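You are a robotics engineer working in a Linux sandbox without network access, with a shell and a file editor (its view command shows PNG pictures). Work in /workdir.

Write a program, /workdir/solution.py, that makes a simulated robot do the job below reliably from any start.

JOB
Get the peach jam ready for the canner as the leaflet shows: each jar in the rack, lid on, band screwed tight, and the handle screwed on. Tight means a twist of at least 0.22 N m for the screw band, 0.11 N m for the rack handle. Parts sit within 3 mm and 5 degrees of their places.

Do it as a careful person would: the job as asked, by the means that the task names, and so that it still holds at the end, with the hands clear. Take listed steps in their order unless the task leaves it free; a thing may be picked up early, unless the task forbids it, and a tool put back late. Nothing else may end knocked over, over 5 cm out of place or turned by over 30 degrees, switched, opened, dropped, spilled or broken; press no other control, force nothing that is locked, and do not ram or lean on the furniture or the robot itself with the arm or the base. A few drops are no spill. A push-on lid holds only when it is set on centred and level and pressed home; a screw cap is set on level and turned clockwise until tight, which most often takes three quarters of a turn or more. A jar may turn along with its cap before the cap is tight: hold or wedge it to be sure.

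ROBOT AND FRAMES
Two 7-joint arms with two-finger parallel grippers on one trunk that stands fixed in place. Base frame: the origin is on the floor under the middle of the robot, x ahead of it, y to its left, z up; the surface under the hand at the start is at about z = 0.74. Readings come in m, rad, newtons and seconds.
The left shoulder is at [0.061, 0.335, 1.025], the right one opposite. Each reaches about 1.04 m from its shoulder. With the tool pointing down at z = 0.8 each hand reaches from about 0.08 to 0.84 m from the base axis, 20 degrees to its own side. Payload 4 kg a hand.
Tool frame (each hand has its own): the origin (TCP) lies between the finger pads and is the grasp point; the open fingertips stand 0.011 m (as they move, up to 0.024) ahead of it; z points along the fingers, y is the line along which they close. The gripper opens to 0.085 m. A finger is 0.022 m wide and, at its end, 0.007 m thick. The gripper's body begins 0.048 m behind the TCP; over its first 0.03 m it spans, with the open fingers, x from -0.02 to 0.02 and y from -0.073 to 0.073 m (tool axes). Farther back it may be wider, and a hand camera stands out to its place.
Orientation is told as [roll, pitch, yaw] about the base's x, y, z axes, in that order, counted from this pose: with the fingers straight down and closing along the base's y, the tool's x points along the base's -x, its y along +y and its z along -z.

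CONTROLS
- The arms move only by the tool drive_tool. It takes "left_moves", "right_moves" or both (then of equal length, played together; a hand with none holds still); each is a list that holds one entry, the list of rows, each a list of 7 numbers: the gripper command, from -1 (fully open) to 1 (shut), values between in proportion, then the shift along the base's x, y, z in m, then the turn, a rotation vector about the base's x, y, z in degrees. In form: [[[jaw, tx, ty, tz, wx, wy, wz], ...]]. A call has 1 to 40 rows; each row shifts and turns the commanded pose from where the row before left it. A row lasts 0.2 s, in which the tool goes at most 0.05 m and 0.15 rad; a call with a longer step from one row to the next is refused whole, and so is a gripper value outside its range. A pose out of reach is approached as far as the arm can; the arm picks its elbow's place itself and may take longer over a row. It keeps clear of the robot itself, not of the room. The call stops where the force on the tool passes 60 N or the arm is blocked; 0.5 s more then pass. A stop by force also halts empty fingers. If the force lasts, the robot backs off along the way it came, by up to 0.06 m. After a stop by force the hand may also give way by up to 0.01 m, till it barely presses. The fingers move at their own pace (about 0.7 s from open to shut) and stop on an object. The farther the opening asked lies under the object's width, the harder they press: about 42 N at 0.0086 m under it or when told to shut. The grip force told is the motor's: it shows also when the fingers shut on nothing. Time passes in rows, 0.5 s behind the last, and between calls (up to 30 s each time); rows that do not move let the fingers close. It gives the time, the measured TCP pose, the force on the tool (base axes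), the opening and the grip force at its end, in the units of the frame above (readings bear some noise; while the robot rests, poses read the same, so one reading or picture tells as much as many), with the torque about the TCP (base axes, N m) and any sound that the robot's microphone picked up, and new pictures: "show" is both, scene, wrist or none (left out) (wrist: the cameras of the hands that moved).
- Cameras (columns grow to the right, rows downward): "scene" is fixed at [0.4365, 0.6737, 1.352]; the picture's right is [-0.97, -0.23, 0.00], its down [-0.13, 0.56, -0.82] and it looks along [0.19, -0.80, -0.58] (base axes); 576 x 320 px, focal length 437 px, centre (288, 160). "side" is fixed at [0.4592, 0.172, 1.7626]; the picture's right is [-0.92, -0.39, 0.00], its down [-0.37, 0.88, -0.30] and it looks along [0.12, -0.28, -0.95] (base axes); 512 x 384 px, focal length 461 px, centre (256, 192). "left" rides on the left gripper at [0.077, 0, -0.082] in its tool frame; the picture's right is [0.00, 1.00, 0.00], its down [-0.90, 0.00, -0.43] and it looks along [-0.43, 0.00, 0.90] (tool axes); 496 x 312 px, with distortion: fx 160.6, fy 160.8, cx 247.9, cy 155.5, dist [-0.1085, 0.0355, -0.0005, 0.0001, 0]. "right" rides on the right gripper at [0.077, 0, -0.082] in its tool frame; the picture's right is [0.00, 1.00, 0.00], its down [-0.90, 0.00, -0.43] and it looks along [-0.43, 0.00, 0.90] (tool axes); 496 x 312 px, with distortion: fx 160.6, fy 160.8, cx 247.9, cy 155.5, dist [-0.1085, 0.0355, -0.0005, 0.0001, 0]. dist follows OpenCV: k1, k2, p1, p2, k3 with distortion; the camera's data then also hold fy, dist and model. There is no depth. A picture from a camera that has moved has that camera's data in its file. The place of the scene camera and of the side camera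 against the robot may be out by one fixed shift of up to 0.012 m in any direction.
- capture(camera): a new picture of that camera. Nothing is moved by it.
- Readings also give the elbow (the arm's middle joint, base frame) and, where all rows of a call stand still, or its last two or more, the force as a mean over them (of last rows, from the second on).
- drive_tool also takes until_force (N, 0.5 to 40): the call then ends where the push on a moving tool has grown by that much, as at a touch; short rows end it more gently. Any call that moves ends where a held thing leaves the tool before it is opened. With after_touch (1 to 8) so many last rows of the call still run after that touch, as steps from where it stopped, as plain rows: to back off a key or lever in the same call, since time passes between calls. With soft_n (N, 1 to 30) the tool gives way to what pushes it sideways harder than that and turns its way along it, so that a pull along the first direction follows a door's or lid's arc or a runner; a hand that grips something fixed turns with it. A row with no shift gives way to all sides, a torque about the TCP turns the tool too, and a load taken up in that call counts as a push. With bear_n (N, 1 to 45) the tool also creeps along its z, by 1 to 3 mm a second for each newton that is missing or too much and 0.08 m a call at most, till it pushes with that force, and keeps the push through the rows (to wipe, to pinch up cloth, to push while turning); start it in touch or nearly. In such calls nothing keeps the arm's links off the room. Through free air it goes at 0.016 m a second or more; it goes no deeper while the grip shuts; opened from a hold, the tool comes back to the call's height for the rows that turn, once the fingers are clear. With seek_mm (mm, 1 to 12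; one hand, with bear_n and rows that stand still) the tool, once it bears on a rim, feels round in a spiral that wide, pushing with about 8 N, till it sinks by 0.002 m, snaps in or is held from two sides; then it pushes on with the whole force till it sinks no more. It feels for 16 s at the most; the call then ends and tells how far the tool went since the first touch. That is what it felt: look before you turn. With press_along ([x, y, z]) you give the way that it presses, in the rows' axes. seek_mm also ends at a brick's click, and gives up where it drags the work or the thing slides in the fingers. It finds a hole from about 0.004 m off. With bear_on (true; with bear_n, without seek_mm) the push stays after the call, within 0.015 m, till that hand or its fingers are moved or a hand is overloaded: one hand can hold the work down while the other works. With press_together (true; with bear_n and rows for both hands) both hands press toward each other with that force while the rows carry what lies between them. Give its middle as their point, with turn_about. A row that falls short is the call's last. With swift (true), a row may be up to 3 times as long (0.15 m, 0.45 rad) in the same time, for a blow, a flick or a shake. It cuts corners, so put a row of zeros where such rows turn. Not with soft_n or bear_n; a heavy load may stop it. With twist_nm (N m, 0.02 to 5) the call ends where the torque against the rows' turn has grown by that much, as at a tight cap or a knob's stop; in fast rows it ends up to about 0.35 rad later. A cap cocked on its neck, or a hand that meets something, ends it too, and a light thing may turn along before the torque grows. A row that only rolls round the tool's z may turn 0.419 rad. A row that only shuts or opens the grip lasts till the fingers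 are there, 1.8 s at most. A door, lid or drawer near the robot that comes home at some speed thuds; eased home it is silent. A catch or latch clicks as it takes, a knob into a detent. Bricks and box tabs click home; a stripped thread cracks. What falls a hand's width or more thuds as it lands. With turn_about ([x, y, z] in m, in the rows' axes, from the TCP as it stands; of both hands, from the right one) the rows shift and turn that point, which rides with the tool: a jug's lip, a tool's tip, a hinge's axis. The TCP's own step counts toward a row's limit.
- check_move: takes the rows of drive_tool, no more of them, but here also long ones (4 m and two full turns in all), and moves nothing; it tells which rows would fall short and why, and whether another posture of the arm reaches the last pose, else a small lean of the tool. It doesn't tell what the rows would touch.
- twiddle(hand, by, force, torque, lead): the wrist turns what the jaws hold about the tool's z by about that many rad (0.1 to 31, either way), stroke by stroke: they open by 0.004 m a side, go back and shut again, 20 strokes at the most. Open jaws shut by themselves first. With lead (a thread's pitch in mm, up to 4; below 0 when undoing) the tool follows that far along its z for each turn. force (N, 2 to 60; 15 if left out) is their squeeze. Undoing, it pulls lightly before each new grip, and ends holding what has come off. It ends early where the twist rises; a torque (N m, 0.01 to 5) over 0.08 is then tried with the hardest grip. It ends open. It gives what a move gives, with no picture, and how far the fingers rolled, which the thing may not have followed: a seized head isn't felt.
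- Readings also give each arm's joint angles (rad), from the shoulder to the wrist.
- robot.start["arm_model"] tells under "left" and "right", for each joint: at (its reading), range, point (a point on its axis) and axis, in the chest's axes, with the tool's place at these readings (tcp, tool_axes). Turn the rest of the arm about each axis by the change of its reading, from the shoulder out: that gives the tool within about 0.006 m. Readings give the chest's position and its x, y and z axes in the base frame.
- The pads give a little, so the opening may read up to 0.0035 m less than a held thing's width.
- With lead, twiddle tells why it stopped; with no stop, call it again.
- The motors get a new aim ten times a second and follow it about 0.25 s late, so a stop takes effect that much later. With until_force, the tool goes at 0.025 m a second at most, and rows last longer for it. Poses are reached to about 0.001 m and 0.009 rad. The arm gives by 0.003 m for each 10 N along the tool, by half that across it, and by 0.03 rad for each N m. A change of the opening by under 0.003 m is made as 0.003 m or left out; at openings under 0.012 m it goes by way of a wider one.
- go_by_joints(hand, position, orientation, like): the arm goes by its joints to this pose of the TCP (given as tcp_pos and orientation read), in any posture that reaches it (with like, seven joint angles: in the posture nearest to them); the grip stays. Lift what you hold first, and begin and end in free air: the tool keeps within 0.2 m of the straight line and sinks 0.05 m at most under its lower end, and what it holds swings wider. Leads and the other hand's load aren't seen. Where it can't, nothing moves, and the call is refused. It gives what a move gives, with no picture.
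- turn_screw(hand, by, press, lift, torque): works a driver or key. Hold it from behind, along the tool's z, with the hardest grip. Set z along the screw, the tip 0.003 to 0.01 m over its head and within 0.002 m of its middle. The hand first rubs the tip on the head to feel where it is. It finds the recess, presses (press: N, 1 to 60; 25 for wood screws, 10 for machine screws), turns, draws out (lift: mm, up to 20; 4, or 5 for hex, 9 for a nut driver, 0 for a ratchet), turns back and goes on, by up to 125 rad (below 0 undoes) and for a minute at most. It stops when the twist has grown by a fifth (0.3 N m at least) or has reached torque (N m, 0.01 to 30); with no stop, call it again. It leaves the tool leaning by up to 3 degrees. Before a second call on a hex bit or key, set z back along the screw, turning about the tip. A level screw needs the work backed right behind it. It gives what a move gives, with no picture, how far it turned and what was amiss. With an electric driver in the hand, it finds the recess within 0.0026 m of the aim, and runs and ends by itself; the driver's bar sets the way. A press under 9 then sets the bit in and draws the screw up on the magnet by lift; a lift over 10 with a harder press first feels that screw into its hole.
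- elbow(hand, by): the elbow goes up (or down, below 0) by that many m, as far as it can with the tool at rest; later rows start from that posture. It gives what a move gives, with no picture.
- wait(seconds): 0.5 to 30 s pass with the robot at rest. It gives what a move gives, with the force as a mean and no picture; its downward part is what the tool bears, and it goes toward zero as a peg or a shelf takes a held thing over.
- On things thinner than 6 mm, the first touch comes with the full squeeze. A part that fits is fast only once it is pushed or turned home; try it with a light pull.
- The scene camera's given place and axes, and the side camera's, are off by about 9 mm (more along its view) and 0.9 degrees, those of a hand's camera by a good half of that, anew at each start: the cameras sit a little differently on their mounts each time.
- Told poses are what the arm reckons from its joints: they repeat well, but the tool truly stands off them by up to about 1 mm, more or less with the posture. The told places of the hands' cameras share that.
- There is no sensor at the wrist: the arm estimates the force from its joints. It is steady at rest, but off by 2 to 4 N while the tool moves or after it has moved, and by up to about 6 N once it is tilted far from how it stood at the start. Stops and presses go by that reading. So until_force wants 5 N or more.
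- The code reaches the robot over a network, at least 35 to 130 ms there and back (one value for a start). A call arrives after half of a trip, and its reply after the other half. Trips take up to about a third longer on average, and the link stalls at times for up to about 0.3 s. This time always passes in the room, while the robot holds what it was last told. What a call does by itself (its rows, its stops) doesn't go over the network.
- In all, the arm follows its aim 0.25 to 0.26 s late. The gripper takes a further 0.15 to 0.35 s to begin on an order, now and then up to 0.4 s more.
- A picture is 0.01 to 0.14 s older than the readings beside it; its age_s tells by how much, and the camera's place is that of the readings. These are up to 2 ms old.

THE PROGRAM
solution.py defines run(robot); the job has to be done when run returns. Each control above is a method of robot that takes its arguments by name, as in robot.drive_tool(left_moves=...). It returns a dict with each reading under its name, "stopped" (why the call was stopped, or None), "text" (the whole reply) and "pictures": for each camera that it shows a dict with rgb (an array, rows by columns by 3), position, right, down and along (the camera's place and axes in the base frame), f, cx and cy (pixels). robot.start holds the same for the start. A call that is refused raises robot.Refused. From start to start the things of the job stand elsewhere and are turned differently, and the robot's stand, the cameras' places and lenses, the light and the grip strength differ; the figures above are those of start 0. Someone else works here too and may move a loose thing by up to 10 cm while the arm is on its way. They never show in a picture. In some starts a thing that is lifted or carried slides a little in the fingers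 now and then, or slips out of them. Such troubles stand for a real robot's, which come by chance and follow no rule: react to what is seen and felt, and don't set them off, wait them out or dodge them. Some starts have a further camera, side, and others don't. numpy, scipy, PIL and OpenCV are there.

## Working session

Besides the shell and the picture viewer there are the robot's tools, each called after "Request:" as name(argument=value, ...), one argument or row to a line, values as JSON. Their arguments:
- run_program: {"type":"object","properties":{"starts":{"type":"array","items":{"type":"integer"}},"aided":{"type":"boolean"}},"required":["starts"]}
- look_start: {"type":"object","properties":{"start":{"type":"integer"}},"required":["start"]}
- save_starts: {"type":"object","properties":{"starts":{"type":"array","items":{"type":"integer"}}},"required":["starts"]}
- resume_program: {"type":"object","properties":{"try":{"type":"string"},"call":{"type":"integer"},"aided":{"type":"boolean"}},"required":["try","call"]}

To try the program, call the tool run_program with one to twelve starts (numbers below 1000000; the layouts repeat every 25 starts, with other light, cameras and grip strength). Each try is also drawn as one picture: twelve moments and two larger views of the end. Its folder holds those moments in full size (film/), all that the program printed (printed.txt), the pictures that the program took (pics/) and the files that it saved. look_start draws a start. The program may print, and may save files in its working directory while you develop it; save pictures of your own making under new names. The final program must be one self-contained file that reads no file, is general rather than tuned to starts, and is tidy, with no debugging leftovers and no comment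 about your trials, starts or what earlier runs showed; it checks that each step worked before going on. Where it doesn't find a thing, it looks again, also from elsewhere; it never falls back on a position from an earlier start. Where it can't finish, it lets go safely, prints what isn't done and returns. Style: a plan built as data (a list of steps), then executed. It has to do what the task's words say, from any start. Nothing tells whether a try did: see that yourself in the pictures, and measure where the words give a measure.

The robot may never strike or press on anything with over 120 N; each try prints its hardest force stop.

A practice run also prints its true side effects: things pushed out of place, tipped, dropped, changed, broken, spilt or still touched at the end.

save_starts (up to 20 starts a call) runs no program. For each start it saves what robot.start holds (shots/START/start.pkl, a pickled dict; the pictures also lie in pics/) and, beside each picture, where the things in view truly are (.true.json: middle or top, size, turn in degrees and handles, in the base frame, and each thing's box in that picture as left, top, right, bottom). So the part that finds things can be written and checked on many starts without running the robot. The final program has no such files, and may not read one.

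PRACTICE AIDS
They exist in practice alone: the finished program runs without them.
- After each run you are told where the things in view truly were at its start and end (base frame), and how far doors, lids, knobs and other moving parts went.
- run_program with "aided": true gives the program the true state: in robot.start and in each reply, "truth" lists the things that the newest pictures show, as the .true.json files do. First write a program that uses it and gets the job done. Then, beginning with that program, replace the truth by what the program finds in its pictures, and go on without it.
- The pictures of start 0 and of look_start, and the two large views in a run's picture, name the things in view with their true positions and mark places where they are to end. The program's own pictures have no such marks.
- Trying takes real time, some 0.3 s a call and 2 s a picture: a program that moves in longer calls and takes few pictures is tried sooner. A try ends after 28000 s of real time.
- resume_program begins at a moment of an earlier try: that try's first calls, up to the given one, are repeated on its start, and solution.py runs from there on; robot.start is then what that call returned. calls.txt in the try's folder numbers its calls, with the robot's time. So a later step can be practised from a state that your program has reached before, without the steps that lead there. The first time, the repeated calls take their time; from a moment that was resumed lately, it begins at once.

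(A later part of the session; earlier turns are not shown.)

```bash
cd /workdir && cat src/50_steps.py src/52_bands.py
```

```text
# ---------------------------------------------------------------------------
# Bringing jars, lids and bands to their places
# ---------------------------------------------------------------------------

LAYERS = (JAR, LID, BAND)
TILTS = (0.0, -9.0, -17.0, -24.0, -30.0, -36.0)
EASY_REACH = 0.63
RACK_PULL = 0.04
LIFT = 0.035


def corner_drop(tilt):
    """How far a fingertip's lower corner hangs under its middle."""
    return FINGER_HALF_WIDTH * np.sin(np.radians(abs(tilt)))


def grasp_of(part, yaw, tilt, floor=TABLE):
    """The pose in which the fingers take an upright part by its sides."""
    tips = max(part.foot[2] + part.kind.grip_height, floor + 0.0015 + corner_drop(tilt))
    return Pose.putting([0.0, 0.0, tips_ahead(part.kind.width)], at_height(part.foot, tips), yaw, tilt)


class Stacking(Bench):

    def pick_pose(self, arm, part, tilt, least):
        """The best pose with this tilt in which the fingers stand round an upright part; or None."""
        scene = self.scene
        poses = [grasp_of(part, yaw, tilt, scene.floor_at(part.foot)) for yaw in arm.yaws]
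        under = [stack[-1] for stack in scene.stacks if stack and apart(stack[-1].foot, part.foot) < 0.015]
        return self.best_pose(arm, poses, part.kind.opening, scene.solids(but=[part, *under]), arm.pose.yaw, least)

    def seat_of(self, kind, slot):
        stack = self.scene.stacks[slot]
        return at_height(stack[-1].foot if stack else self.scene.rack.ring(slot), kind.seat)

    def place_pose(self, arm, held, slot, near_yaw, least):
        """The best pose that sets a held part in its place; or None."""
        poses = [held.upright_at(self.seat_of(held.kind, slot), yaw) for yaw in arm.yaws]
        solids = self.scene.solids(but=self.scene.stacks[slot])
        return self.best_pose(arm, poses, held.kind.opening, solids, near_yaw, least)

    def plan_fetch(self, parts, slot):
        """An arm, one of the parts and a grasp of it, with which the part can also be set in its place."""
        for least, part in product((0.004, 0.0015), parts):
            for arm, tilt in product(self.arms_for(part.foot), TILTS):
                pose = self.pick_pose(arm, part, tilt, least)
                if pose and self.place_pose(arm, part.in_tool(pose), slot, pose.yaw, least):
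                    return arm, part, pose
        raise Trouble(f"no hand can bring a {parts[0].kind.name} to its place")

    @staticmethod
    def reach_round(arm, part, start, pose):
        """Bring the open fingers round a part, from start to pose."""
        arm.go_exactly(start)
        if arm.feel(pose, pace=0.004) > 0.002:
            raise Trouble(f"the fingers met something on their way round the {part.kind.name}")

    @staticmethod
    def close_on(arm, kind, firmly=False):
        arm.grip(0.0 if firmly else kind.width - kind.squeeze)
        if not arm.holds(kind.width):
            raise Trouble(f"the fingers did not close on the {kind.name}")

    def take(self, arm, part):
        """Shut the fingers on a loose part and lift it."""
        self.close_on(arm, part.kind)
        arm.taken_at, arm.load = arm.pose, part.in_tool(arm.pose)
        arm.load.foot[1] = arm.load.axis[1] = 0.0
        self.scene.loose.remove(part)
        arm.go(arm.pose.raised(LIFT))

    def draw_rack(self):
        """Draw a far rack a little nearer by its stud, so that both hands get round it."""
        scene = self.scene
        pull = np.array([-min(scene.rack.centre[0] - EASY_REACH, RACK_PULL), 0.0, 0.0])
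        loose = np.vstack([part.points() for part in scene.loose] + [UP])
        while pull[0] < 0.0 and Rack(scene.rack.centre + pull, 0.0).disc().gap(loose) < 0.004:
            pull[0] += 0.005
        if pull[0] > -0.008:
            return
        stud = Part(STUD, at_height(scene.rack.centre, STUD.seat))
        grasps = ((arm, self.pick_pose(arm, stud, tilt, 0.002)) for arm in self.arms_for(stud.foot) for tilt in TILTS)
        arm, pose = next(((arm, pose) for arm, pose in grasps if pose), (None, None))
        if arm is None:
            raise Trouble("no hand gets at the rack's stud")
        self.use(arm).opening = MAX_OPENING
        self.see_rack(self.look_from(arm, pose.raised(LOOK_HEIGHT)))
        pose = pose.shifted(at_height(scene.rack.centre - stud.foot, 0.0))
        arm.opening = STUD.opening
        self.reach_round(arm, stud, pose.raised(0.02), pose)
        self.close_on(arm, STUD)
        arm.follow(between(arm.pose, pose.shifted(pull), shift=0.008))
        arm.grip(STUD.opening)
        scene.move_rack(Rack(scene.rack.centre + pull, scene.rack.yaw))
        arm.go(arm.pose.raised(LOOK_HEIGHT))
        arm.grip(MAX_OPENING)
        self.see_rack(self.look(arm))

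    def pick(self, kind, slot):
        """Take up a part of this kind. Tells which arm has it."""
        parts = sorted(self.scene.parts(kind), key=lambda part: (self.scene.is_open_table(part.foot), part.foot[0]))
        if not parts:
            raise Trouble(f"no {kind.name} is to be seen")
        arm, part, pose = self.plan_fetch(parts, slot)
        for _ in range(3):
            self.use(arm).opening = kind.opening
            view, looker, expected = self.look_from(arm, pose.raised(LOOK_HEIGHT)), arm, part.foot
            seen = measure(view, part, within=0.012)
            if seen is None:
                raise Trouble(f"the {kind.name} is not where it was")
            part.foot = seen.foot
            self.note_neighbours(view, part)
            arm, part, pose = self.plan_fetch([part], slot)
            if arm is looker and apart(expected, part.foot) < 0.005:
                break
        self.use(arm).opening = kind.opening
        over = pose.raised(part.top[2] + 0.012 - part.foot[2] - max(kind.grip_height, 0.0))
        if abs(pose.yaw - arm.pose.yaw) > 15.0 or apart(pose.point, arm.pose.point) > 0.01:
            self.travel(arm, over)
        self.reach_round(arm, part, over, pose)
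        seen = measure_freely(self.look(arm), part)
        if seen is None or apart(seen.foot, part.foot) > 0.006:
            raise Trouble(f"the {kind.name} is not between the fingers")
        part.foot = at_height(seen.foot, part.foot[2])
        self.take(arm, part)
        return arm

    def see_seat(self, arm, slot, pose):
        """Look past the held part at what it is to stand on."""
        stack = self.scene.stacks[slot]
        for aside, turn in ((0.065, 0.0), (0.08, 25.0), (0.08, -25.0)):
            lookout = pose.shifted(aside * heading(pose.yaw)).raised(JAR_TOP + 0.025 - arm.load.kind.seat)
            view = self.look_from(arm, lookout.turned(turn, self.seat_of(JAR, slot)))
            view.hide([arm.load.in_base(view.pose)])
            rack = track_rack(view, self.scene.rack)
            if rack:
                self.scene.move_rack(rack)
            under = measure(view, stack[-1], within=0.006) if stack else None
            if under:
                for part in stack:
                    part.foot = at_height(under.foot, part.foot[2])
            if under or rack and not stack:
                return
        raise Trouble(f"the {stack[-1].kind.name if stack else 'rack'} is not where it was")

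    def lower(self, arm, slot):
        """Bring the held part down into its place. Tells whether it got there."""
        kind, stack = arm.load.kind, self.scene.stacks[slot]
        pose = self.place_pose(arm, arm.load, slot, arm.pose.yaw, least=0.001)
        if pose is None:
            raise Trouble(f"there is no room to set the {kind.name} down")
        self.see_seat(arm, slot, pose)
        seat, rim = self.seat_of(kind, slot), stack[-1].top[2] if stack else RING_TOP
        self.travel(arm, arm.load.upright_at(seat, pose.yaw).raised(rim + 0.016 - kind.seat))
        seen = measure_freely(self.look(arm), arm.load.in_base(arm.pose))
        if seen:
            arm.load = seen.in_tool(arm.pose)
        pose = arm.load.upright_at(seat, pose.yaw)
        arm.go_exactly(pose.raised(rim + 0.007 - kind.seat))
        short = arm.feel(pose, beyond=0.006, force=5.0, pace=0.002)
        arm.check_load()
        return short < 0.003

    def set_down(self, arm, slot):
        kind, stack = arm.load.kind, self.scene.stacks[slot]
        for _ in range(3):
            if self.lower(arm, slot):
                break
            arm.go(arm.pose.raised(LIFT))
        else:
            raise Trouble(f"the {kind.name} does not go down into its place")
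        seat, part = self.seat_of(kind, slot), Part(kind, at_height(arm.pose.to_base(arm.load.foot), kind.seat))
        arm.load = None
        arm.grip(kind.opening)
        part = measure(self.look(arm), part, within=0.008) or part
        well_set = apart(part.foot, seat) < 0.0035
        (stack if well_set else self.scene.loose).append(part)
        arm.go(arm.pose.raised(LOOK_HEIGHT))
        if not well_set:
            raise Trouble(f"the {kind.name} does not sit in its place")

    def fill(self, slot, kind):
        """Build the stack in this place of the rack up to a part of this kind."""
        stack = self.scene.stacks[slot]
        while len(stack) <= LAYERS.index(kind):
            self.set_down(self.pick(LAYERS[len(stack)], slot), slot)


# ---------------------------------------------------------------------------
# Screwing the bands on
# ---------------------------------------------------------------------------

BAND_TRAVEL = 0.007
RUN_DOWN_TURN = 660.0
BAND_TWIST = 0.38
HOLD_HEIGHT = RACK_FLOOR + 0.0415
PRESS_DOWN = dict(bear_n=8.0, press_along=[0.0, 0.0, -1.0])


def band_grasp(band, yaw, tilt):
    return grasp_of(band, yaw, tilt).raised(corner_drop(tilt))


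def lowered(band, depth):
    """The band after it has gone so far down its thread."""
    return Part(BAND, at_height(band.foot, BAND.seat - depth))


class Banding(Stacking):

    def plan_strokes(self, slot):
        """The arm, tilt and first and last yaw of a long stroke that turns this band."""
        stack = self.scene.stacks[slot]
        band, solids = lowered(stack[-1], BAND_TRAVEL), self.scene.solids(but=stack)
        options = []
        for arm, tilt in product(self.arms_at_hand(), TILTS[:4]):
            run = []
            for yaw in sorted(arm.yaws, reverse=True):
                pose = band_grasp(band, yaw, tilt)
                free = arm.reaches(pose.raised(0.03)) and clearance(pose, BAND.opening, solids) > 0.004
                run = [*run, yaw][-23:] if free else []
                if len(run) > 3:
                    merit = len(run) + tilt / 6.0 - abs(abs(np.mean(run)) - 170.0) / 100.0
                    options.append((merit, arm, tilt, run[0], run[-1]))
        if not options:
            raise Trouble("no hand can turn the band")
        return max(options, key=lambda option: option[0])[1:]

    def see_band(self, arm, band, pose):
        """Measure where a band sits on its jar, and whether it has gone down its thread."""
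        view = self.look_from(arm, pose.raised(0.03))
        fits = [fit_upright(view, measure(view, guess, within=0.008) or guess)
                for guess in (lowered(band, 0.0), lowered(band, BAND_TRAVEL))]
        seen, fit = max(fits, key=lambda entry: entry[1])
        if fit < GOOD_FIT:
            raise Trouble("the band is not to be seen on its jar")
        band.foot = seen.foot

    def run_down(self, slot):
        """Turn the band down its thread, pressing on it so that the jar stays still."""
        band = self.scene.stacks[slot][-1]
        arm, tilt, first, last = self.plan_strokes(slot)
        self.use(arm).opening = BAND.opening
        self.see_band(arm, band, band_grasp(band, (first + last) / 2, tilt))
        start = band_grasp(band, first, tilt)
        self.travel(arm, start.raised(0.025))
        self.reach_round(arm, band, start.raised(0.02), start)
        strokes = int(np.ceil(RUN_DOWN_TURN / (first - last)))
        turns = np.linspace(0.0, -RUN_DOWN_TURN / strokes, int(RUN_DOWN_TURN / strokes / ROW_TURN) + 2).tolist()
        for stroke in range(1, strokes + 1):
            self.close_on(arm, BAND)
            stopped = arm.drive(arm.rows([start] * 4 + [start.turned(turn, band.foot) for turn in turns]), **PRESS_DOWN)
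            arm.grip(BAND.opening)
            if stopped:
                raise Trouble(f"turning the band was stopped: {stopped}")
            depth = min(1.2 * stroke / strokes, 1.0) * BAND_TRAVEL
            band.foot = lowered(band, max(depth, BAND.seat - band.foot[2])).foot
            start = band_grasp(band, first, tilt)
            if stroke < strokes:
                arm.go(*[start.turned(turn, band.foot) for turn in reversed(turns)])
                arm.go_exactly(start)
        arm.go(arm.pose.raised(0.03))
        self.see_band(arm, band, band_grasp(band, first + turns[-1], tilt))
        if band.foot[2] > BAND.seat - BAND_TRAVEL / 2:
            raise Trouble("the band has not gone down its thread")

    def plan_tightening(self, slot):
        """An arm and its pose to hold the jar from the side, and the other arm's pose to turn the band."""
        stack = self.scene.stacks[slot]
        band = stack[-1]
        solids = self.scene.solids(but=stack) + self.scene.floors()
        holds = []
        for holder, side, tilt in product((self.left, self.right), range(42, 139, 6), (44.0, 48.0, 52.0, 56.0)):
            place = at_height(band.foot, HOLD_HEIGHT) + 0.001 * heading(side * holder.sign)
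            corner = [-FINGER_HALF_WIDTH, 0.0, tips_ahead(JAR.width)]
            hold = Pose.putting(corner, place, (side + 180.0) * holder.sign, tilt)
            if holder.reaches(hold, hold.backed(0.05)):
                holds.append((clearance(hold, 0.066, solids, 0.008), holder, hold))
        most, best = 0.001, None
        for hold_room, holder, hold in sorted(holds, key=lambda entry: -entry[0]):
            if hold_room <= most:
                break
            turner, around = self.other(holder), solids + hand_solids(hold, JAR.width)
            for aside, tilt in product((0.0, -10.0, 10.0, -20.0, 20.0), (30.0, 36.0, 24.0, 42.0)):
                yaw = turner.winding_for(hold.yaw + 180.0 + aside)
                ends = [band_grasp(band, yaw + end, tilt) for end in (8.0, -8.0)]
                if turner.reaches(*ends, ends[0].backed(0.05)):
                    room = min(clearance(end, 0.066, around, hold_room) for end in ends)
                    if room > most:
                        most, best = room, (holder, hold, ends[0])
        if best is None:
            raise Trouble("the two hands have no room round the jar")
        return best

    def tighten(self, slot):
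        """One hand holds the jar and feels the twist, while the other one turns the band."""
        jar, _, band = self.scene.stacks[slot]
        holder, hold, grasp = self.plan_tightening(slot)
        turner = self.other(holder)
        holder.opening = turner.opening = 0.066
        self.travel(self.use(holder), hold.backed(0.05))
        self.reach_round(holder, jar, hold.backed(0.035), hold)
        self.close_on(holder, JAR, firmly=True)
        self.travel(turner, grasp.backed(0.05))
        self.reach_round(turner, band, grasp.backed(0.022), grasp)
        for _ in range(12):
            self.close_on(turner, BAND, firmly=True)
            tight = self.twist(turner, holder, band.foot)
            turner.grip(0.066)
            if tight:
                break
            turner.go_exactly(grasp)
        turner.go(turner.pose.backed(0.05))
        holder.grip(0.066)
        holder.go(holder.pose.backed(0.05))
        if not tight:
            raise Trouble("the band does not get tight")

    @staticmethod
    def twist(turner, holder, centre):
        """One short stroke, step by step. Tells whether the holding hand has felt the full twist."""
        pose = turner.pose
        turner.drive(turner.rows([pose] * 3))
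        slack, twist, turned = holder.twist_about(centre), 0.0, 0.0
        while turned < 16.0 and twist < BAND_TWIST:
            step = 4.0 if twist < 0.1 else 2.0
            after = pose.turned(-step, centre)
            turner.drive(turner.rows([pose, after, after, after]))
            pose, turned, twist = after, turned + step, slack - holder.twist_about(centre)
        return twist >= BAND_TWIST
```

```bash
cd /workdir && cat src/54_handle.py src/60_run.py dev/devtools.py dev/devhooks.py dev/brief.sh dev/resume.py dev/sheet.py dev/lib.py dev/data.py
```

```text
# ---------------------------------------------------------------------------
# Screwing the handle on
# ---------------------------------------------------------------------------

SLANT = 40.0
SHAFT_OPENING = 0.024
LYING_RISE = 3.3
HANDLE_TWIST = 0.18
KNOB_GRIP = HANDLE.seat + HANDLE.height + 0.006


def shaft_grasp(arm, handle, way, slant, flip=1.0):
    """The pose that takes the shaft, coming across it this way, with the fingers slanted toward the socket."""
    cos, sin = np.cos(np.radians(slant)), np.sin(np.radians(slant))
    x, z = -flip * (handle.axis * cos + way * sin), way * cos - handle.axis * sin
    point = handle.along(HANDLE.grip_height) - z * (tips_ahead(HANDLE.width) - 0.005)
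    return Pose.from_axes(point, np.column_stack([x, np.cross(z, x), z]), arm.sign * MIDDLE_YAW)


def ways_across(handle):
    """The directions in which the fingers may come across the shaft, the better ones first."""
    if handle.lean < 20.0:
        return [heading(angle) for angle in sorted(range(-120, 121, 15), key=abs)]
    down = unit(np.cross(handle.axis, np.cross(handle.axis, UP)))
    return [Rotation.from_rotvec(handle.axis * roll, degrees=True).apply(down) for roll in (0, -10, 10, -20, 20)]


def laying_pose(arm, held, laid):
    """The pose in which the handle, held as it is, lies as laid."""
    upright = held.upright_at(laid.foot, 0.0).tilt
    tilt = upright - np.copysign(laid.lean, upright)
    yaw = arm.winding_for(bearing(laid.axis) - bearing(tool_axes(0.0, tilt) @ held.axis))
    return Pose.putting(held.foot, laid.foot, yaw, float(tilt))


class Job(Banding):

    def is_free(self, arm, pose, but=()):
        """Whether the arm gets its fingers to this pose round the handle's shaft, and away again."""
        poses, solids = (pose, pose.backed(0.025), pose.backed(0.055), pose.raised(LIFT)), self.scene.solids(but)
        return (arm.reaches(*poses) and clearance(pose, SHAFT_OPENING, self.scene.floors()) > 0.001
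                and all(clearance(pose, SHAFT_OPENING, solids) > 0.003 for pose in poses))

    def mounting_pose(self, arm, held):
        """The best pose that stands the held handle on the rack's stud; or None."""
        poses = [held.upright_at(at_height(self.scene.rack.centre, HANDLE.seat), yaw) for yaw in arm.yaws]
        poses = [pose for pose in poses if arm.reaches(pose.backed(0.06), pose.raised(0.09))]
        return self.best_pose(arm, poses, SHAFT_OPENING, self.scene.solids(), arm.sign * 30.0)

    def grasp_to_mount(self, handle):
        """An arm and a grasp with which the handle can be stood on the stud; or None."""
        for arm, way in product(self.arms_for(handle.foot), ways_across(handle)):
            pose = shaft_grasp(arm, handle, way, SLANT)
            if self.is_free(arm, pose, [handle]) and self.mounting_pose(arm, handle.in_tool(pose)):
                return arm, pose
        return None

    def grasp_to_move(self, handle):
        """An arm and a grasp with which the handle can be laid down elsewhere; or None."""
        for way, slant, flip in product(ways_across(handle), (0.0, 20.0, -20.0, SLANT, -SLANT), (1.0, -1.0)):
            for arm in self.arms_for(handle.foot):
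                pose = shaft_grasp(arm, handle, way, slant, flip)
                if self.is_free(arm, pose, [handle]) and self.place_to_lay(arm, handle.in_tool(pose), [handle]):
                    return arm, pose
        return None

    def place_to_lay(self, arm, held, but=()):
        """Where this arm can lay the held handle so that it is then easy to take; or None."""
        scene = self.scene
        spots = [scene.board.cell(*cell) for cell in ((-0.5, -1.0), (0.0, -0.8), (0.9, 0.0))] if scene.board else []
        for spot, direction in product(spots, (180.0, 160.0, 200.0, 135.0, 225.0, 100.0, 260.0)):
            axis = unit(heading(direction) + UP * np.tan(np.radians(LYING_RISE)))
            laid = Part(HANDLE, at_height(spot - axis * HANDLE.grip_height, BOARD_FLOOR + 0.01), axis)
            if (room_around(laid.points(), scene.solids(but), 0.006) >= 0.006
                    and self.is_free(arm, laying_pose(arm, held, laid), but) and self.grasp_to_mount(laid)):
                return laid
        return None

    def see_handle(self):
        """The loose handle, measured from close by."""
        if not self.scene.parts(HANDLE):
            raise Trouble("the handle is not to be seen")
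        handle = self.scene.parts(HANDLE)[0]
        arm = self.use(self.arms_for(handle.foot)[0])
        arm.opening = MAX_OPENING
        middle = handle.top if handle.lean < 20.0 else handle.along(HANDLE.grip_height)
        for yaw in (180.0, 135.0, 225.0):
            view = self.look_from(arm, looking_at(middle, yaw * arm.sign, STRAIGHT_DOWN, 0.18))
            seen = locate_handle(view, handle, self.scene)
            if seen:
                handle.foot, handle.axis = seen.foot, seen.axis
                return handle
        raise Trouble("the handle is not where it was")

    def take_handle(self, handle, arm, pose):
        self.use(arm).opening = SHAFT_OPENING
        self.travel(arm, pose.backed(0.055))
        self.reach_round(arm, handle, pose.backed(0.025), pose)
        self.take(arm, handle)
        self.see_held_handle(arm)

    def see_held_handle(self, arm):
        seen = measure_held_handle(self.look(arm), arm.load.in_base(arm.pose))
        if seen:
            arm.load = seen.in_tool(arm.pose)

    def lay_handle_down(self, arm):
        laid = self.place_to_lay(arm, arm.load)
        if laid is None:
            raise Trouble("there is no room to lay the handle down")
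        pose = laying_pose(arm, arm.load, laid)
        self.travel(arm, pose.raised(0.02))
        arm.feel(pose, beyond=0.002, force=5.0, pace=0.002)
        arm.load = None
        arm.grip(SHAFT_OPENING)
        self.scene.loose.append(laid)
        arm.go(arm.pose.backed(0.055))

    def ready_handle(self):
        """See that the handle lies well away from the rack and the right way round to be taken."""
        for _ in range(3):
            handle = self.see_handle()
            in_the_way = min(apart(end, self.scene.rack.centre) for end in (handle.foot, handle.top)) < 0.2
            if self.grasp_to_mount(handle) and not in_the_way:
                return handle
            grasp = self.grasp_to_move(handle)
            if grasp is None:
                raise Trouble("no hand gets at the handle")
            self.take_handle(handle, *grasp)
            self.lay_handle_down(grasp[0])
        raise Trouble("the handle does not lie as it should")

    def mount_handle(self):
        """Stand the handle on the rack's stud."""
        scene = self.scene
        self.look_over_rack(self.arms_at_hand()[0])
        handle = self.ready_handle()
        arm, pose = self.grasp_to_mount(handle)
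        self.take_handle(handle, arm, pose)
        for seek in (5.0, 7.0, 9.0):
            pose = self.mounting_pose(arm, arm.load)
            if pose is None:
                raise Trouble("there is no room to stand the handle on the stud")
            self.travel(arm, pose.raised(0.09))
            self.see_held_handle(arm)
            pose = arm.load.upright_at(at_height(scene.rack.centre, STUD_TOP), pose.yaw)
            arm.go(pose.raised(0.09))
            arm.go_exactly(pose.raised(0.01))
            if arm.feel(pose, beyond=0.004, force=5.0, pace=0.002) < 0.005:
                arm.drive(arm.rows([arm.pose] * 4), seek_mm=seek, **PRESS_DOWN)
            arm.check_load()
            if arm.pose.to_base(arm.load.foot)[2] < STUD_TOP - 0.005:
                arm.load = None
                arm.grip(SHAFT_OPENING)
                scene.mounted.append(Part(HANDLE, at_height(scene.rack.centre, HANDLE.seat)))
                return arm.go(arm.pose.backed(0.06))
            arm.go(arm.pose.raised(0.02))
        raise Trouble("the handle does not go onto the stud")

    def look_over_rack(self, arm):
        """Measure the rack from above. Tells the picture in which it was seen."""
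        self.use(arm).opening = MAX_OPENING
        for yaw in (180.0, 135.0, 225.0):
            view = self.look_from(arm, looking_at(self.scene.rack.centre, yaw * arm.sign, STRAIGHT_DOWN, 0.27))
            rack = track_rack(view, self.scene.rack)
            if rack:
                self.scene.move_rack(rack)
                return view
        raise Trouble("the rack is not where it was")

    def screw_handle(self):
        scene = self.scene
        if not scene.mounted:
            self.mount_handle()
        arm = self.arms_for(scene.rack.centre)[0]
        if measure(self.look_over_rack(arm), scene.mounted[0], within=0.012) is None:
            scene.mounted.clear()
            raise Trouble("the handle does not stand on the stud")
        arm.opening = 0.052
        pose = Pose(at_height(scene.rack.centre, KNOB_GRIP), arm.sign * MIDDLE_YAW)
        self.travel(arm, pose.raised(0.035))
        self.reach_round(arm, scene.mounted[0], pose.raised(0.025), pose)
        for _ in range(4):
            stopped = self.link.call("twiddle", hand=arm.side, by=8.0, force=15.0, torque=HANDLE_TWIST, lead=1.0)["stopped"]
            if stopped:
                break
        arm.go(arm.pose.raised(0.04))
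        if "torque asked" not in (stopped or ""):
            raise Trouble(f"the handle does not get tight: {stopped or 'it turns on and on'}")

    def put_back(self, arm):
        """Set a held part down where it came from, or the handle where it is easy to take."""
        if arm.load.kind is HANDLE:
            return self.lay_handle_down(arm)
        self.travel(arm, arm.taken_at.raised(0.02))
        arm.feel(arm.taken_at, beyond=0.004, force=5.0, pace=0.002)
        self.scene.loose.append(arm.load.in_base(arm.pose))
        arm.load = None

    def let_go(self):
        """Set down what is held, open the fingers and draw the hands back, the upper one first."""
        for arm in sorted((self.left, self.right), key=lambda arm: -arm.pose.point[2]):
            if arm.load and arm.holds(arm.load.kind.width):
                arm.go(arm.pose.raised(0.02))
                self.put_back(arm)
            arm.load = None
            arm.grip(min(max(arm.opening, arm.width + 0.01), MAX_OPENING))
            if arm.pose.point[2] < 0.9:
                arm.follow(between(arm.pose, arm.within_reach(arm.pose.backed(0.06)), shift=0.015))

    def recover(self):
        self.let_go()
        if self.scene.rack:
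            self.find_rack()
            self.survey()

    def finish(self):
        self.let_go()
        for arm in self.arms_at_hand():
            self.rest(arm)


# ---------------------------------------------------------------------------
# The plan
# ---------------------------------------------------------------------------

ATTEMPTS = 5
SLOTS = (0, 3, 1, 2)
SLOT_NAMES = ("far left", "near left", "near right", "far right")


@dataclass
class Step:
    text: str
    action: object
    arguments: tuple = ()


def make_plan(job):
    arms = (job.left, job.right)
    plan = [Step(f"take the {arm.side} hand aside", job.unfold, (arm,)) for arm in arms]
    plan += [Step("find the rack", job.find_rack)]
    plan += [Step(f"check the {arm.side} hand's camera", job.calibrate, (arm,)) for arm in arms]
    plan += [Step("find the parts", job.survey), Step("draw the rack within reach", job.draw_rack)]
    plan += [Step(f"set the {SLOT_NAMES[slot]} {kind.name} in its place", job.fill, (slot, kind))
             for kind in (JAR, LID) for slot in SLOTS]
    for slot in SLOTS:
        plan += [Step(f"set the {SLOT_NAMES[slot]} band on its jar", job.fill, (slot, BAND)),
                 Step(f"screw the {SLOT_NAMES[slot]} band down", job.run_down, (slot,))]
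    plan += [Step("lay the handle ready", job.ready_handle)]
    plan += [Step(f"tighten the {SLOT_NAMES[slot]} band", job.tighten, (slot,)) for slot in (3, 2, 1, 0)]
    return plan + [Step("screw the handle on", job.screw_handle)]


def carry_out(job, step):
    """Do a step; where it goes wrong, look the table over anew and try again. Tells whether it is done."""
    for attempt in range(ATTEMPTS):
        try:
            if attempt:
                job.recover()
            step.action(*step.arguments)
            return True
        except Trouble as trouble:
            print(f"Trouble in '{step.text}': {trouble}.")
    return False


def run(robot):
    job = Job(robot)
    plan = make_plan(job)
    while plan and carry_out(job, plan[0]):
        plan.pop(0)
    try:
        job.finish()
    except Trouble as trouble:
        print(f"The hands are not back at the sides: {trouble}.")
    print("Not done: " + "; ".join(step.text for step in plan) + "." if plan else "The jars are ready for the canner.")


# ---- development only ----
import pickle, sys, time, traceback, base64
np.set_printoptions(precision=4, suppress=True, linewidth=200)
_out = open('out.txt', 'w')
def log(*a):
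    _out.write(' '.join(str(b) for b in a) + '\n'); _out.flush()
def mm(v): return '[' + ' '.join('%.1f' % (x * 1e3) for x in np.atleast_1d(v)) + ']'
def show(arm, tag=''):
    p = arm.pose; L = arm.link.readings
    log(tag, arm.side, 't', L['time_s'], p.point, p.angles.round(1), 'F', arm.read('wrist_force'), 'T', arm.read('torque'), 'w', arm.width, L[arm.side + '_finger_force'], 'j', arm.read('joint angles').round(1))
KINDS = {k.name: k for k in (JAR, LID, BAND, HANDLE, STUD)}
NAMES = {'jar': 'jam jar', 'lid': 'flat canning lid', 'band': 'screw band', 'handle': 'rack handle', 'rack': 'canning rack', 'stud': 'canning rack'}
pk = lambda p: None if p is None else (p.kind.name, p.foot.copy(), p.axis.copy())
unpk = lambda p: None if p is None else Part(KINDS[p[0]], np.array(p[1]), np.array(p[2]))
def dump_state(job):
    s = job.scene; f = lambda o: None if o is None else tuple(vars(o).values())
    return dict(rack=f(s.rack), board=f(s.board), leaflet=f(s.leaflet), loose=[pk(p) for p in s.loose], stacks=[[pk(p) for p in t] for t in s.stacks], mounted=[pk(p) for p in s.mounted],
                arms=[(a.opening, a.mount) for a in (job.left, job.right)])
def restore_state(job, d):
    s = job.scene; f = lambda c, o: None if o is None else c(*o)
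    s.rack, s.board, s.leaflet = f(Rack, d['rack']), f(Board, d['board']), f(Box, d['leaflet'])
    s.loose = [unpk(p) for p in d['loose']]; s.stacks = [[unpk(p) for p in t] for t in d['stacks']]; s.mounted = [unpk(p) for p in d['mounted']]
    for a, (o, m) in zip((job.left, job.right), d['arms']): a.opening, a.mount = o, m


# ---- development hooks ----
STEP = ['']; CALLS = [0]; JOB = [None]; RESUME = None; STOP_AT = None; MAX_TROUBLES = 8; TROUBLES = [0]
def _dev_look(self, arm):
    rep = self.link.call('capture', camera=arm.side)
    pic = rep['pictures'][arm.side]
    view = View(pic, arm.pose, arm.width, arm.mount)
    view.truth = rep.get('truth') or []; view.i = _dev_look.n; _dev_look.n += 1
    f = sys._getframe(1); tags = []
    while f and len(tags) < 4: tags.append(f.f_code.co_name); f = f.f_back
    with open('views.pkl', 'ab') as out:
        pickle.dump(dict(side=arm.side, tag='<'.join(tags), step=STEP[0], pic={**pic, 'rgb': cv2.imencode('.png', pic['rgb'])[1]}, pose=(view.pose.point, *view.pose.angles.tolist()), width=arm.width,
                         mount=arm.mount, load=pk(arm.load), truth=view.truth, t=self.link.readings['time_s'], call=CALLS[0], state=dump_state(self)), out)
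    return view
_dev_look.n = 0
Bench.look = _dev_look
_call = Link.call
def _dev_call(self, control, **a):
    rep = _call(self, control, **a); CALLS[0] += 1
    for l in rep['text'].split('\n'):
        if any(w in l for w in ('sound', 'thud', 'crack', 'click', 'short', 'left the', 'leaves', 'blocked', 'rolled', 'first touch')) or (l.startswith('stopped') and 'changed by as much' not in l): log('   !', CALLS[0], l[:150])
    return rep
Link.call = _dev_call
def _near(T, name, place):
    T = [t for t in T if NAMES[name] in t['name']]
    return min(T, key=lambda t: np.linalg.norm(np.array(t['centre']) - place)) if T else None
def _err(view, part):
    t = _near(view.truth, part.kind.name, part.along(part.kind.height / 2))
    return '' if t is None else 'err ' + mm(part.along(part.kind.height / 2) - t['centre']) + ' lean %.0f/%s' % (part.lean, t['tilt'])
def _wrap_measure(name):
    f = globals()[name]
    def g(view, part, *a, **k):
        before = unpk(pk(part)); seen = f(view, part, *a, **k)
        fit = '%.2f' % fit_upright(view, seen or part)[1] if name in ('measure', 'measure_freely') and part.lean < 20 else ''
        log('    ', name, sys._getframe(1).f_code.co_name, '#%d' % view.i, part.kind.name, fit, ('shift ' + mm(seen.foot - before.foot) + ' ' + _err(view, seen)) if seen else 'NONE, prior ' + _err(view, before))
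        return seen
    globals()[name] = g
for _n in ('measure', 'measure_freely', 'measure_held_handle', 'locate_handle'): _wrap_measure(_n)
_track = track_rack
def track_rack(view, rack):
    r = _track(view, rack); t = _near(view.truth, 'rack', rack.centre)
    if r is None or apart(r.centre, rack.centre) > 0.0015 or t and apart(r.centre, t['centre']) > 0.0015:
        log('     rack', '#%d' % view.i, 'NONE' if r is None else 'shift ' + mm((r.centre - rack.centre)[:2]) + ' %.1f' % (r.yaw - rack.yaw) + (' err ' + mm((r.centre - t['centre'])[:2]) if t else ''))
    return r
_feel = Arm.feel
def _dev_feel(self, goal, *a, **k):
    short = _feel(self, goal, *a, **k); who = sys._getframe(1).f_code.co_name
    if who != 'reach_round' or abs(short) > 0.0012: log('     feel', who, 'short', mm(short), self.side, self.pose.angles.round(), 'F', self.read('wrist_force'), 'w', self.width)
    return short
Arm.feel = _dev_feel
def dev_truth(arm, place):
    T = arm.link.call('capture', camera=arm.side).get('truth') or [] if AIDED[0] else []
    b, j, r = _near(T, 'band', place), _near(T, 'jar', place), _near(T, 'rack', place)
    return '' if not (b and j) else 'band %s tilt %s jar %s %s rel %s rack %s' % (b['centre'], b['tilt'], j['centre'], j['yaw'], (b['yaw'] - j['yaw']) % 360, r and r['yaw'])
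_twist = Banding.twist
def _dev_twist(turner, holder, centre):
    trace = []; d = turner.drive
    def drive(*a, **k):
        r = d(*a, **k); trace.append(round(holder.twist_about(centre), 2)); return r
    turner.drive = drive
    try: tight = _twist(turner, holder, centre)
    finally: del turner.drive
    log('     twist', trace[0], [round(trace[0] - t, 2) for t in trace[1:]], 'F', holder.read('wrist_force'), turner.read('wrist_force'), dev_truth(turner, centre))
    return tight
Banding.twist = staticmethod(_dev_twist)
def _wrap_method(cls, name, text):
    f = getattr(cls, name)
    def g(self, *a, **k):
        r = f(self, *a, **k); t = text(self, r, *a)
        if t: log('    ', name, t)
        return r
    setattr(cls, name, g)
_wrap_method(Banding, 'plan_tightening', lambda s, r, slot: '%s %s %s' % (r[0].side, r[1].angles, r[2].angles))
_wrap_method(Banding, 'plan_strokes', lambda s, r, slot: '%s %s' % (r[0].side, r[1:]))
_wrap_method(Banding, 'see_band', lambda s, r, arm, band, pose: 'z %.3f' % band.top[2])
_wrap_method(Bench, 'survey', lambda s, r: 'board %s leaflet %s missing %s ' % (s.scene.board and s.scene.board.centre, bool(s.scene.leaflet), [s.scene.missing(k) for k in (JAR, LID, BAND, HANDLE)]) + ' '.join(p.kind.name[0] + mm(p.foot[:2]) for p in s.scene.loose))
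_wrap_method(Bench, 'note_neighbours', lambda s, r, v, p: ' '.join('STRAY ' + p.kind.name + mm(p.foot) for p in s.scene.strays))
_wrap_method(Stacking, 'take', lambda s, r, arm, p: '%s %s %s w %s' % (arm.side, mm(p.foot), arm.pose.angles.round(), arm.width))
AIDED = [False]
_make_plan = make_plan
def make_plan(job):
    plan = _make_plan(job); JOB[0] = job; AIDED[0] = bool(job.link.readings.get('truth'))
    for k, step in enumerate(plan): step.number = k
    if RESUME:
        CALLS[0], number, state = pickle.loads(base64.b64decode(RESUME)); restore_state(job, state); plan = plan[number:]
    def traced(step, action):
        def g(*a):
            try: return action(*a)
            except Trouble as trouble: dev_trouble(job, trouble); raise
        return g
    for step in plan: step.action = traced(step, step.action)
    job.recover = traced(None, job.recover)
    return [s for s in plan if STOP_AT is None or s.number < STOP_AT]
def dev_trouble(job, trouble):
    log('TROUBLE call', CALLS[0], trouble, [(f.name, f.lineno) for f in traceback.extract_tb(trouble.__traceback__) if not f.name.startswith(('g', '_dev'))])
    for arm in (job.left, job.right):
        if apart(arm.pose.point, arm.home.point) > 0.02: show(arm, '    ')
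    TROUBLES[0] += 1
    if TROUBLES[0] >= MAX_TROUBLES: raise SystemExit
_carry_out = carry_out
def carry_out(job, step):
    STEP[0] = '%d %s' % (step.number, step.text)
    log('==', STEP[0], 'call', CALLS[0], 't', job.link.readings['time_s'], 'cpu', round(time.process_time()))
    with open('states.pkl', 'ab') as out: pickle.dump((CALLS[0], step.number, dump_state(job)), out)
    return _carry_out(job, step)
#!/bin/bash
# brief.sh RUN FROM_STEP TO_STEP
awk -v a=$2 -v b=$3 '/^== /{n=$2} n>=a && n<=b' /workdir/runs/$1/out.txt | cut -c1-${4:-200}
"""resume.py RUN STEP [STOP_AT] : appends the saved state to solution.py and prints the call to resume at"""
import sys, pickle, base64
run, number = sys.argv[1], int(sys.argv[2])
with open(f'/workdir/runs/{run}/states.pkl','rb') as f:
    while True:
        s=pickle.load(f)
        if s[1]==number: break
open('/workdir/solution.py','a').write('\nRESUME = %r\nSTOP_AT = %s\n'%(base64.b64encode(pickle.dumps(s)), sys.argv[3] if len(sys.argv)>3 else None))
print('call',s[0])
from data import *
import sys
ims=[]
for spec in sys.argv[1:]:
    r,ids=spec.split(':'); D=load(r)
    for i in ids.split(','):
        d=D[int(i)]; im=pic(d)['rgb'][40:280,118:378]; im=cv2.resize(im,None,fx=1.5,fy=1.5,interpolation=cv2.INTER_CUBIC)
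        cv2.putText(im,f"{r[4:]} #{i} {d['tag'].split('<')[0]}",(4,14),0,0.5,(0,255,0),1); ims.append(im)
save('a',ims,3)
import glob, time
from data import *
for _f in sorted(glob.glob('/workdir/src/[1-3]*.py')): exec(compile(open(_f).read(), _f, 'exec'))
def log(*a): print(*a)
KINDS={k.name:k for k in (JAR,LID,BAND,HANDLE)}
NAMES = {'jar': 'jam jar', 'lid': 'flat canning lid', 'band': 'screw band','handle':'rack handle','rack':'canning rack','board':'board'}
def things(d,n): return [t for t in d['truth'] if NAMES[n] in t['name']]
def tpart(kind,t): return Part(kind, np.array(t['centre'])-UP*kind.height/2)
try: MOUNTS=pickle.load(open('/workdir/dev/mounts.pkl','rb'))
except Exception: MOUNTS={}
def held(d): return d['load'] and Part(KINDS[d['load'][0]],d['load'][1].copy(),d['load'][2].copy())
def mk(d,mount=None):
    if mount is None: mount=MOUNTS.get((d['run'],d['side']), d['mount'])
    return View(pic(d),Pose(*d['pose']),d['width'],mount)
def overlay(v,parts,centre=None,half=45,k=4,colors=((0,255,0),(255,0,0),(0,128,255),(255,0,255))):
    c=v.project(parts[0].top if centre is None else centre).round().astype(int)
    im=cv2.warpAffine(v.rgb,np.array([[k,0,-(c[0]-half)*k],[0,k,-(c[1]-half)*k]],float),(2*half*k,)*2,flags=cv2.INTER_CUBIC).clip(0,255).astype(np.uint8)
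    for p,col in zip(parts,colors):
        for u in v.project(rim_outline(v,p)[0] if p.kind in RIMS else p.points()): cv2.circle(im,tuple(((u-c+half)*k).round().astype(int).tolist()),1,col,-1)
    return im
import pickle, glob, numpy as np, cv2, os
np.set_printoptions(precision=4, suppress=True, linewidth=200)
def load(run):
    out=[]
    with open(glob.glob(f'/workdir/runs/{run}*/views.pkl')[0],'rb') as f:
        while True:
            try: d=pickle.load(f)
            except EOFError: break
            d['run']=run; d['i']=len(out); out.append(d)
    return out
def pic(d): return {**d['pic'],'rgb':cv2.imdecode(d['pic']['rgb'],1)}
def save(name,ims,cols=3):
    h=max(i.shape[0] for i in ims);w=max(i.shape[1] for i in ims)
    rows=(len(ims)+cols-1)//cols
    M=np.zeros((rows*h,cols*w,3),np.uint8)
    for k,i in enumerate(ims):
        if i.ndim==2: i=np.dstack([i]*3)
        M[(k//cols)*h:(k//cols)*h+i.shape[0],(k%cols)*w:(k%cols)*w+i.shape[1]]=np.clip(i,0,255)
    cv2.imwrite('/workdir/v/'+name+'.png',M[...,::-1])
RUNS=['022_start10','023_start1/','023_start2/','023_start7','023_start13','023_start20','023_start22']
RUNS=[r.rstrip('/') for r in RUNS]
def load(run):
    out=[]
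    with open(f'/workdir/runs/{run}/views.pkl','rb') as f:
        while True:
            try: d=pickle.load(f)
            except EOFError: break
            d['run']=run; d['i']=len(out); out.append(d)
    return out
```

```bash
cd /workdir && ls runs/ | tail -30; ls runs/024_start1 start0/pics v | head -80; du -sh runs; df -h . | tail -1
```

```text
006_start3
007_start3
008_start3
009_start3
010_start3
011_start3
012_start3
013_start3
014_start3
015_start3
016_start3
017_start3
018_start3
019_start3
020_start10
021_start10
022_start10
023_start1
023_start13
023_start2
023_start20
023_start22
023_start7
024_start0
024_start1
024_start13
024_start2
024_start22
024_start3
025_start1
runs/024_start1:
calls.txt
film
film.png
out.txt
pics
printed.txt
solution.py
states.pkl
views.pkl

start0/pics:
000_left.json
000_left.png
000_right.json
000_right.png
000_scene.json
000_scene.png
000_side.json
000_side.png

v:
a.png
b.png
band.png
jar.png
lid.png
857M	runs
/dev/vda        252G  2.4G   79G   3% /
```

View /workdir/start0/pics/000_scene.png

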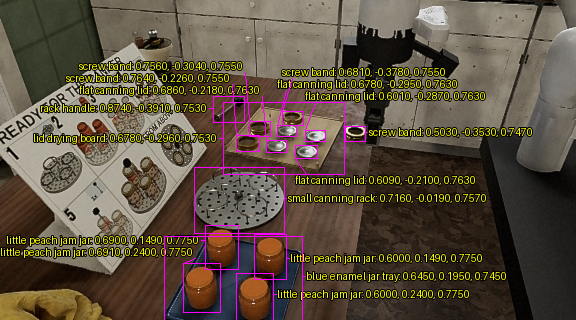

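```bash
cd /workdir && dev/brief.sh 024_start1 7 17 170 | head -120
```

```text
== 7 set the far left jar in its place call 54 t 106.3 cpu 20
     measure pick #19 jar 0.66 shift [0.2 1.8 0.0] err [0.2 0.6 0.0] lean 0/0
     measure_freely pick #20 jar 0.74 shift [-0.0 -0.5 0.0] err [0.2 0.1 0.0] lean 0/0
     take left [546.2 205.1 744.0] [150.   0.  -0.] w 0.0557
     measure_freely lower #22 jar 0.58 shift [-0.3 0.1 0.0] err [-0.9 -0.2 -1.4] lean 0/1
     feel lower short [-0.3] left [150.  -0.   0.] F [ 0.8 -0.1 -0.3] w 0.0557
     measure set_down #23 jar 0.74 shift [0.3 -0.2 0.0] err [-0.3 -0.1 0.0] lean 0/0
== 8 set the far right jar in its place call 73 t 130.9 cpu 22
     measure pick #24 jar 0.73 shift [0.7 -0.6 0.0] err [-0.5 -0.5 0.0] lean 0/0
     measure_freely pick #25 jar 0.77 shift [-0.4 0.2 0.0] err [-0.9 -0.3 0.0] lean 0/0
     take left [551.1 295.7 744.0] [150.  -9.   0.] w 0.0557
     measure_freely lower #27 jar 0.81 shift [0.2 -0.3 0.0] err [-0.1 -0.7 -0.5] lean 0/0
     feel lower short [3.8] left [140.  -9.   0.] F [-0.5  0.1 -0.6] w 0.0548
     measure_freely lower #29 jar 0.86 shift [-1.0 0.7 -4.6] err [-0.8 -0.1 -1.7] lean 0/0
     feel lower short [-0.6] left [140.  -9.   0.] F [ 0.6 -0.8 -0.1] w 0.0548
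     measure set_down #30 jar 0.84 shift [0.7 -0.5 0.0] err [-0.2 -0.2 0.0] lean 0/0
== 9 set the near left jar in its place call 101 t 168.0 cpu 25
     measure pick #31 jar 0.76 shift [-0.9 -0.3 0.0] err [-0.8 -0.5 0.0] lean 0/0
     measure_freely pick #32 jar 0.89 shift [0.4 -0.3 0.0] err [-0.4 -0.8 0.0] lean 0/0
     take left [636.6 199.2 744.0] [140.  -0.   0.] w 0.0552
     measure_freely lower #34 jar 0.80 shift [-0.2 0.1 0.0] err [-0.2 0.0 -0.0] lean 0/0
     feel lower short [-0.0] left [140.  -0.   0.] F [ 0.3 -0.2 -1.1] w 0.0552
     measure set_down #35 jar 0.76 shift [0.0 -0.1 0.0] err [0.1 -0.5 0.0] lean 0/0
== 10 set the near right jar in its place call 121 t 195.3 cpu 27
     measure pick #36 jar 0.83 shift [-1.7 -0.5 0.0] err [-0.7 -0.1 0.0] lean 0/0
     measure_freely pick #37 jar 0.80 shift [0.6 0.1 0.0] err [-0.1 -0.0 0.0] lean 0/0
     take left [641.9 290.0 744.0] [140.   0.  -0.] w 0.0552
     measure_freely lower #39 jar 0.78 shift [-0.1 0.1 0.0] err [0.2 -0.0 0.1] lean 0/0
     feel lower short [0.1] left [140.  -0.  -0.] F [-0.9 -1.5 -1.5] w 0.0552
     measure set_down #40 jar 0.78 shift [-0.2 -0.3 0.0] err [-0.7 -0.1 0.0] lean 0/0
== 11 set the far left lid in its place call 140 t 223.1 cpu 29
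     measure pick #41 lid 0.59 shift [-0.2 -0.0 0.0] err [-0.4 0.9 0.0] lean 0/0
     measure_freely pick #42 lid 0.76 shift [0.4 -1.0 0.0] err [-0.0 -0.1 0.0] lean 0/0
     take right [537.0 -250.1 761.0] [-170.   -9.   -0.] w 0.0499
     measure see_seat #43 jar 0.83 shift [-0.1 -0.2 0.0] err [-0.1 -0.4 0.0] lean 0/0
     measure_freely lower #44 lid 0.82 shift [-0.1 -0.2 0.0] err [-0.1 0.0 -0.1] lean 0/0
     feel lower short [-0.1] right [-170.   -9.    0.] F [-0.2  1.9  0.4] w 0.0499
     measure set_down #45 lid 0.69 shift [0.3 -0.2 0.0] err [-0.8 -0.2 -0.0] lean 0/0
== 12 set the far right lid in its place call 160 t 251.3 cpu 32
     measure pick #46 lid 0.57 shift [-0.3 0.5 0.0] err [-0.1 0.4 0.0] lean 0/0
     measure_freely pick #47 lid 0.64 shift [0.3 -0.5 0.0] err [0.2 -0.1 0.0] lean 0/0
     take right [537.2 -172.1 761.0] [-170.    0.   -0.] w 0.0499
     measure see_seat #48 jar 0.90 shift [-0.1 0.5 0.0] err [-0.3 0.1 0.0] lean 0/0
     measure_freely lower #49 lid 0.88 shift [-0.5 -0.6 0.0] err [0.4 0.0 0.3] lean 0/0
     feel lower short [0.1] right [-170.    0.   -0.] F [ 0.7  1.8 -0.3] w 0.0499
     measure set_down #50 lid 0.70 shift [-0.2 0.0 0.0] err [-0.3 -0.6 -0.0] lean 0/0
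== 13 set the near left lid in its place call 180 t 273.9 cpu 34
     measure pick #51 lid 0.49 shift [0.4 0.2 0.0] err [-0.0 0.5 0.0] lean 0/0
     measure_freely pick #52 lid 0.81 shift [-0.1 -1.1 -0.8] err [-0.0 -0.5 -0.8] lean 2/0
     take right [614.9 -172.5 761.0] [-170.    0.    0.] w 0.0499
     measure see_seat #53 jar 0.94 shift [0.1 0.1 0.0] err [-0.0 -0.5 0.0] lean 0/0
     measure_freely lower #54 lid 0.66 shift [-0.1 -0.6 0.0] err [-0.5 -0.6 -0.3] lean 0/0
     feel lower short [-0.3] right [-170.   -0.   -0.] F [-0.5 -0.1  1.5] w 0.0499
     measure set_down #55 lid 0.82 shift [-0.8 0.7 0.0] err [-0.4 0.1 -0.0] lean 0/0
== 14 set the near right lid in its place call 200 t 295.6 cpu 36
     measure pick #56 lid 0.61 shift [0.1 0.4 0.0] err [0.3 0.5 0.0] lean 0/0
     measure_freely pick #57 lid 0.71 shift [0.1 -0.4 0.0] err [0.3 0.1 0.0] lean 0/0
     take right [615.3 -249.9 761.0] [-180.    0.    0.] w 0.0508
     measure see_seat #58 jar 0.88 shift [-0.2 -0.2 0.0] err [-0.8 -0.1 0.0] lean 0/0
     measure_freely lower #59 lid 0.80 shift [-0.6 -0.5 -0.7] err [-0.0 -1.0 -0.8] lean 2/0
     feel lower short [-0.2] right [-180.   -1.   -0.] F [0.1 0.8 1.4] w 0.0508
     measure set_down #60 lid 0.74 shift [-0.8 0.0 0.0] err [-1.4 0.3 -0.0] lean 0/0
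== 15 set the far left band on its jar call 220 t 318.5 cpu 39
     measure pick #61 band 0.92 shift [0.5 -0.6 0.0] err [0.6 0.2 0.0] lean 0/0
     measure_freely pick #62 band 0.92 shift [-0.2 -0.0 0.0] err [0.4 0.2 0.0] lean 0/0
     take right [529.4 -431.8 740.0] [-180.   -9.    0.] w 0.0563
     measure see_seat #63 lid 0.53 shift [0.1 0.2 0.0] err [-0.9 -0.0 -0.0] lean 0/0
     measure_freely lower #64 band 0.88 shift [0.1 -0.6 0.0] err [-0.1 -0.9 -0.8] lean 0/0
     feel lower short [-2.7] right [-180.   -9.    0.] F [1.2 2.3 0.6] w 0.0563
     measure set_down #65 band 0.24 NONE, prior err [53.4 13.4 -7.0] lean 0/2
== 16 screw the far left band down call 239 t 344.5 cpu 41
     plan_strokes left (0.0, 280.0, 60.0)
     measure see_band #66 band 0.30 NONE, prior err [53.4 13.4 -7.0] lean 0/2
     measure see_band #66 band 0.35 NONE, prior err [53.4 13.4 -14.0] lean 0/2
TROUBLE call 242 the band is not to be seen on its jar [('run_down', 1595), ('see_band', 1587)]
     left t 353.6 [0.6676 0.0546 0.8591] [170.2   0.2   0. ] F [ 0.5 -0.9  0.3] T [0.09 0.06 0.09] w 0.0708 0.0 j [ 0.5  1.   0.4  0.8 -0.3  1.4 -0.1]
     survey board [ 0.6149 -0.2495  0.753 ] leaflet True missing [0, 0, 0, 0] b[693.7 -249.5] b[692.9 -171.5] b[614.7 -327.1] h[693.2 -327.1]
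     plan_strokes left (0.0, 280.0, 60.0)
     measure see_band #74 band 0.32 NONE, prior err [51.6 13.6 -7.0] lean 0/2
     measure see_band #74 band 0.31 NONE, prior err [51.6 13.6 -14.0] lean 0/2
TROUBLE call 263 the band is not to be seen on its jar [('run_down', 1595), ('see_band', 1587)]
     left t 390.3 [0.666  0.0539 0.8584] [170.   -0.2   0. ] F [0.  0.6 1.1] T [-0.09  0.04  0.04] w 0.0713 0.0 j [ 0.6  1.   0.4  0.8 -0.3  1.4 -0.1]
     survey board [ 0.6147 -0.2499  0.753 ] leaflet True missing [0, 0, 0, 0] b[693.4 -249.5] b[692.7 -172.1] b[614.8 -327.5] h[693.0 -327.4]
     plan_strokes left (0.0, 280.0, 60.0)
     measure see_band #80 band 0.35 NONE, prior err [51.6 13.6 -7.0] lean 0/2
     measure see_band #80 band 0.34 NONE, prior err [51.6 13.6 -14.0] lean 0/2
TROUBLE call 280 the band is not to be seen on its jar [('run_down', 1595), ('see_band', 1587)]
     left t 421.1 [0.6659 0.0544 0.8583] [169.9   0.1   0. ] F [-0.8  0.2 -1.7] T [ 0.05 -0.05  0.12] w 0.0713 0.0 j [ 0.6  1.   0.4  0.8 -0.3  1.4 -0.1]
     survey board [ 0.6144 -0.2503  0.753 ] leaflet True missing [0, 0, 0, 0] b[693.3 -249.4] b[692.4 -172.5] b[614.6 -327.8] h[693.1 -327.2]
     plan_strokes left (0.0, 280.0, 60.0)
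     measure see_band #86 band 0.38 NONE, prior err [51.9 13.2 -7.0] lean 0/2
     measure see_band #86 band 0.32 NONE, prior err [51.9 13.2 -14.0] lean 0/2
TROUBLE call 297 the band is not to be seen on its jar [('run_down', 1595), ('see_band', 1587)]
     left t 451.9 [0.6652 0.0537 0.8585] [170.1   0.2  -0.1] F [ 0.6 -0.2 -0.2] T [ 0.06 -0.02 -0.02] w 0.0713 0.1 j [ 0.6  1.   0.4  0.8 -0.3  1.4 -0.1]
     survey board [ 0.6146 -0.2497  0.753 ] leaflet True missing [0, 0, 0, 0] b[693.3 -249.6] b[692.7 -172.0] b[614.5 -327.4] h[692.8 -328.2]
     plan_strokes left (0.0, 280.0, 60.0)
     measure see_band #94 band 0.33 NONE, prior err [51.6 13.9 -7.0] lean 0/2
     measure see_band #94 band 0.27 NONE, prior err [51.6 13.9 -14.0] lean 0/2
TROUBLE call 318 the band is not to be seen on its jar [('run_down', 1595), ('see_band', 1587)]
     left t 487.1 [0.666  0.0541 0.8584] [170.   -0.3   0. ] F [ 1.  -0.1  0.8] T [0.06 0.17 0.08] w 0.0713 0.5 j [ 0.6  1.   0.4  0.8 -0.4  1.4 -0.1]
```

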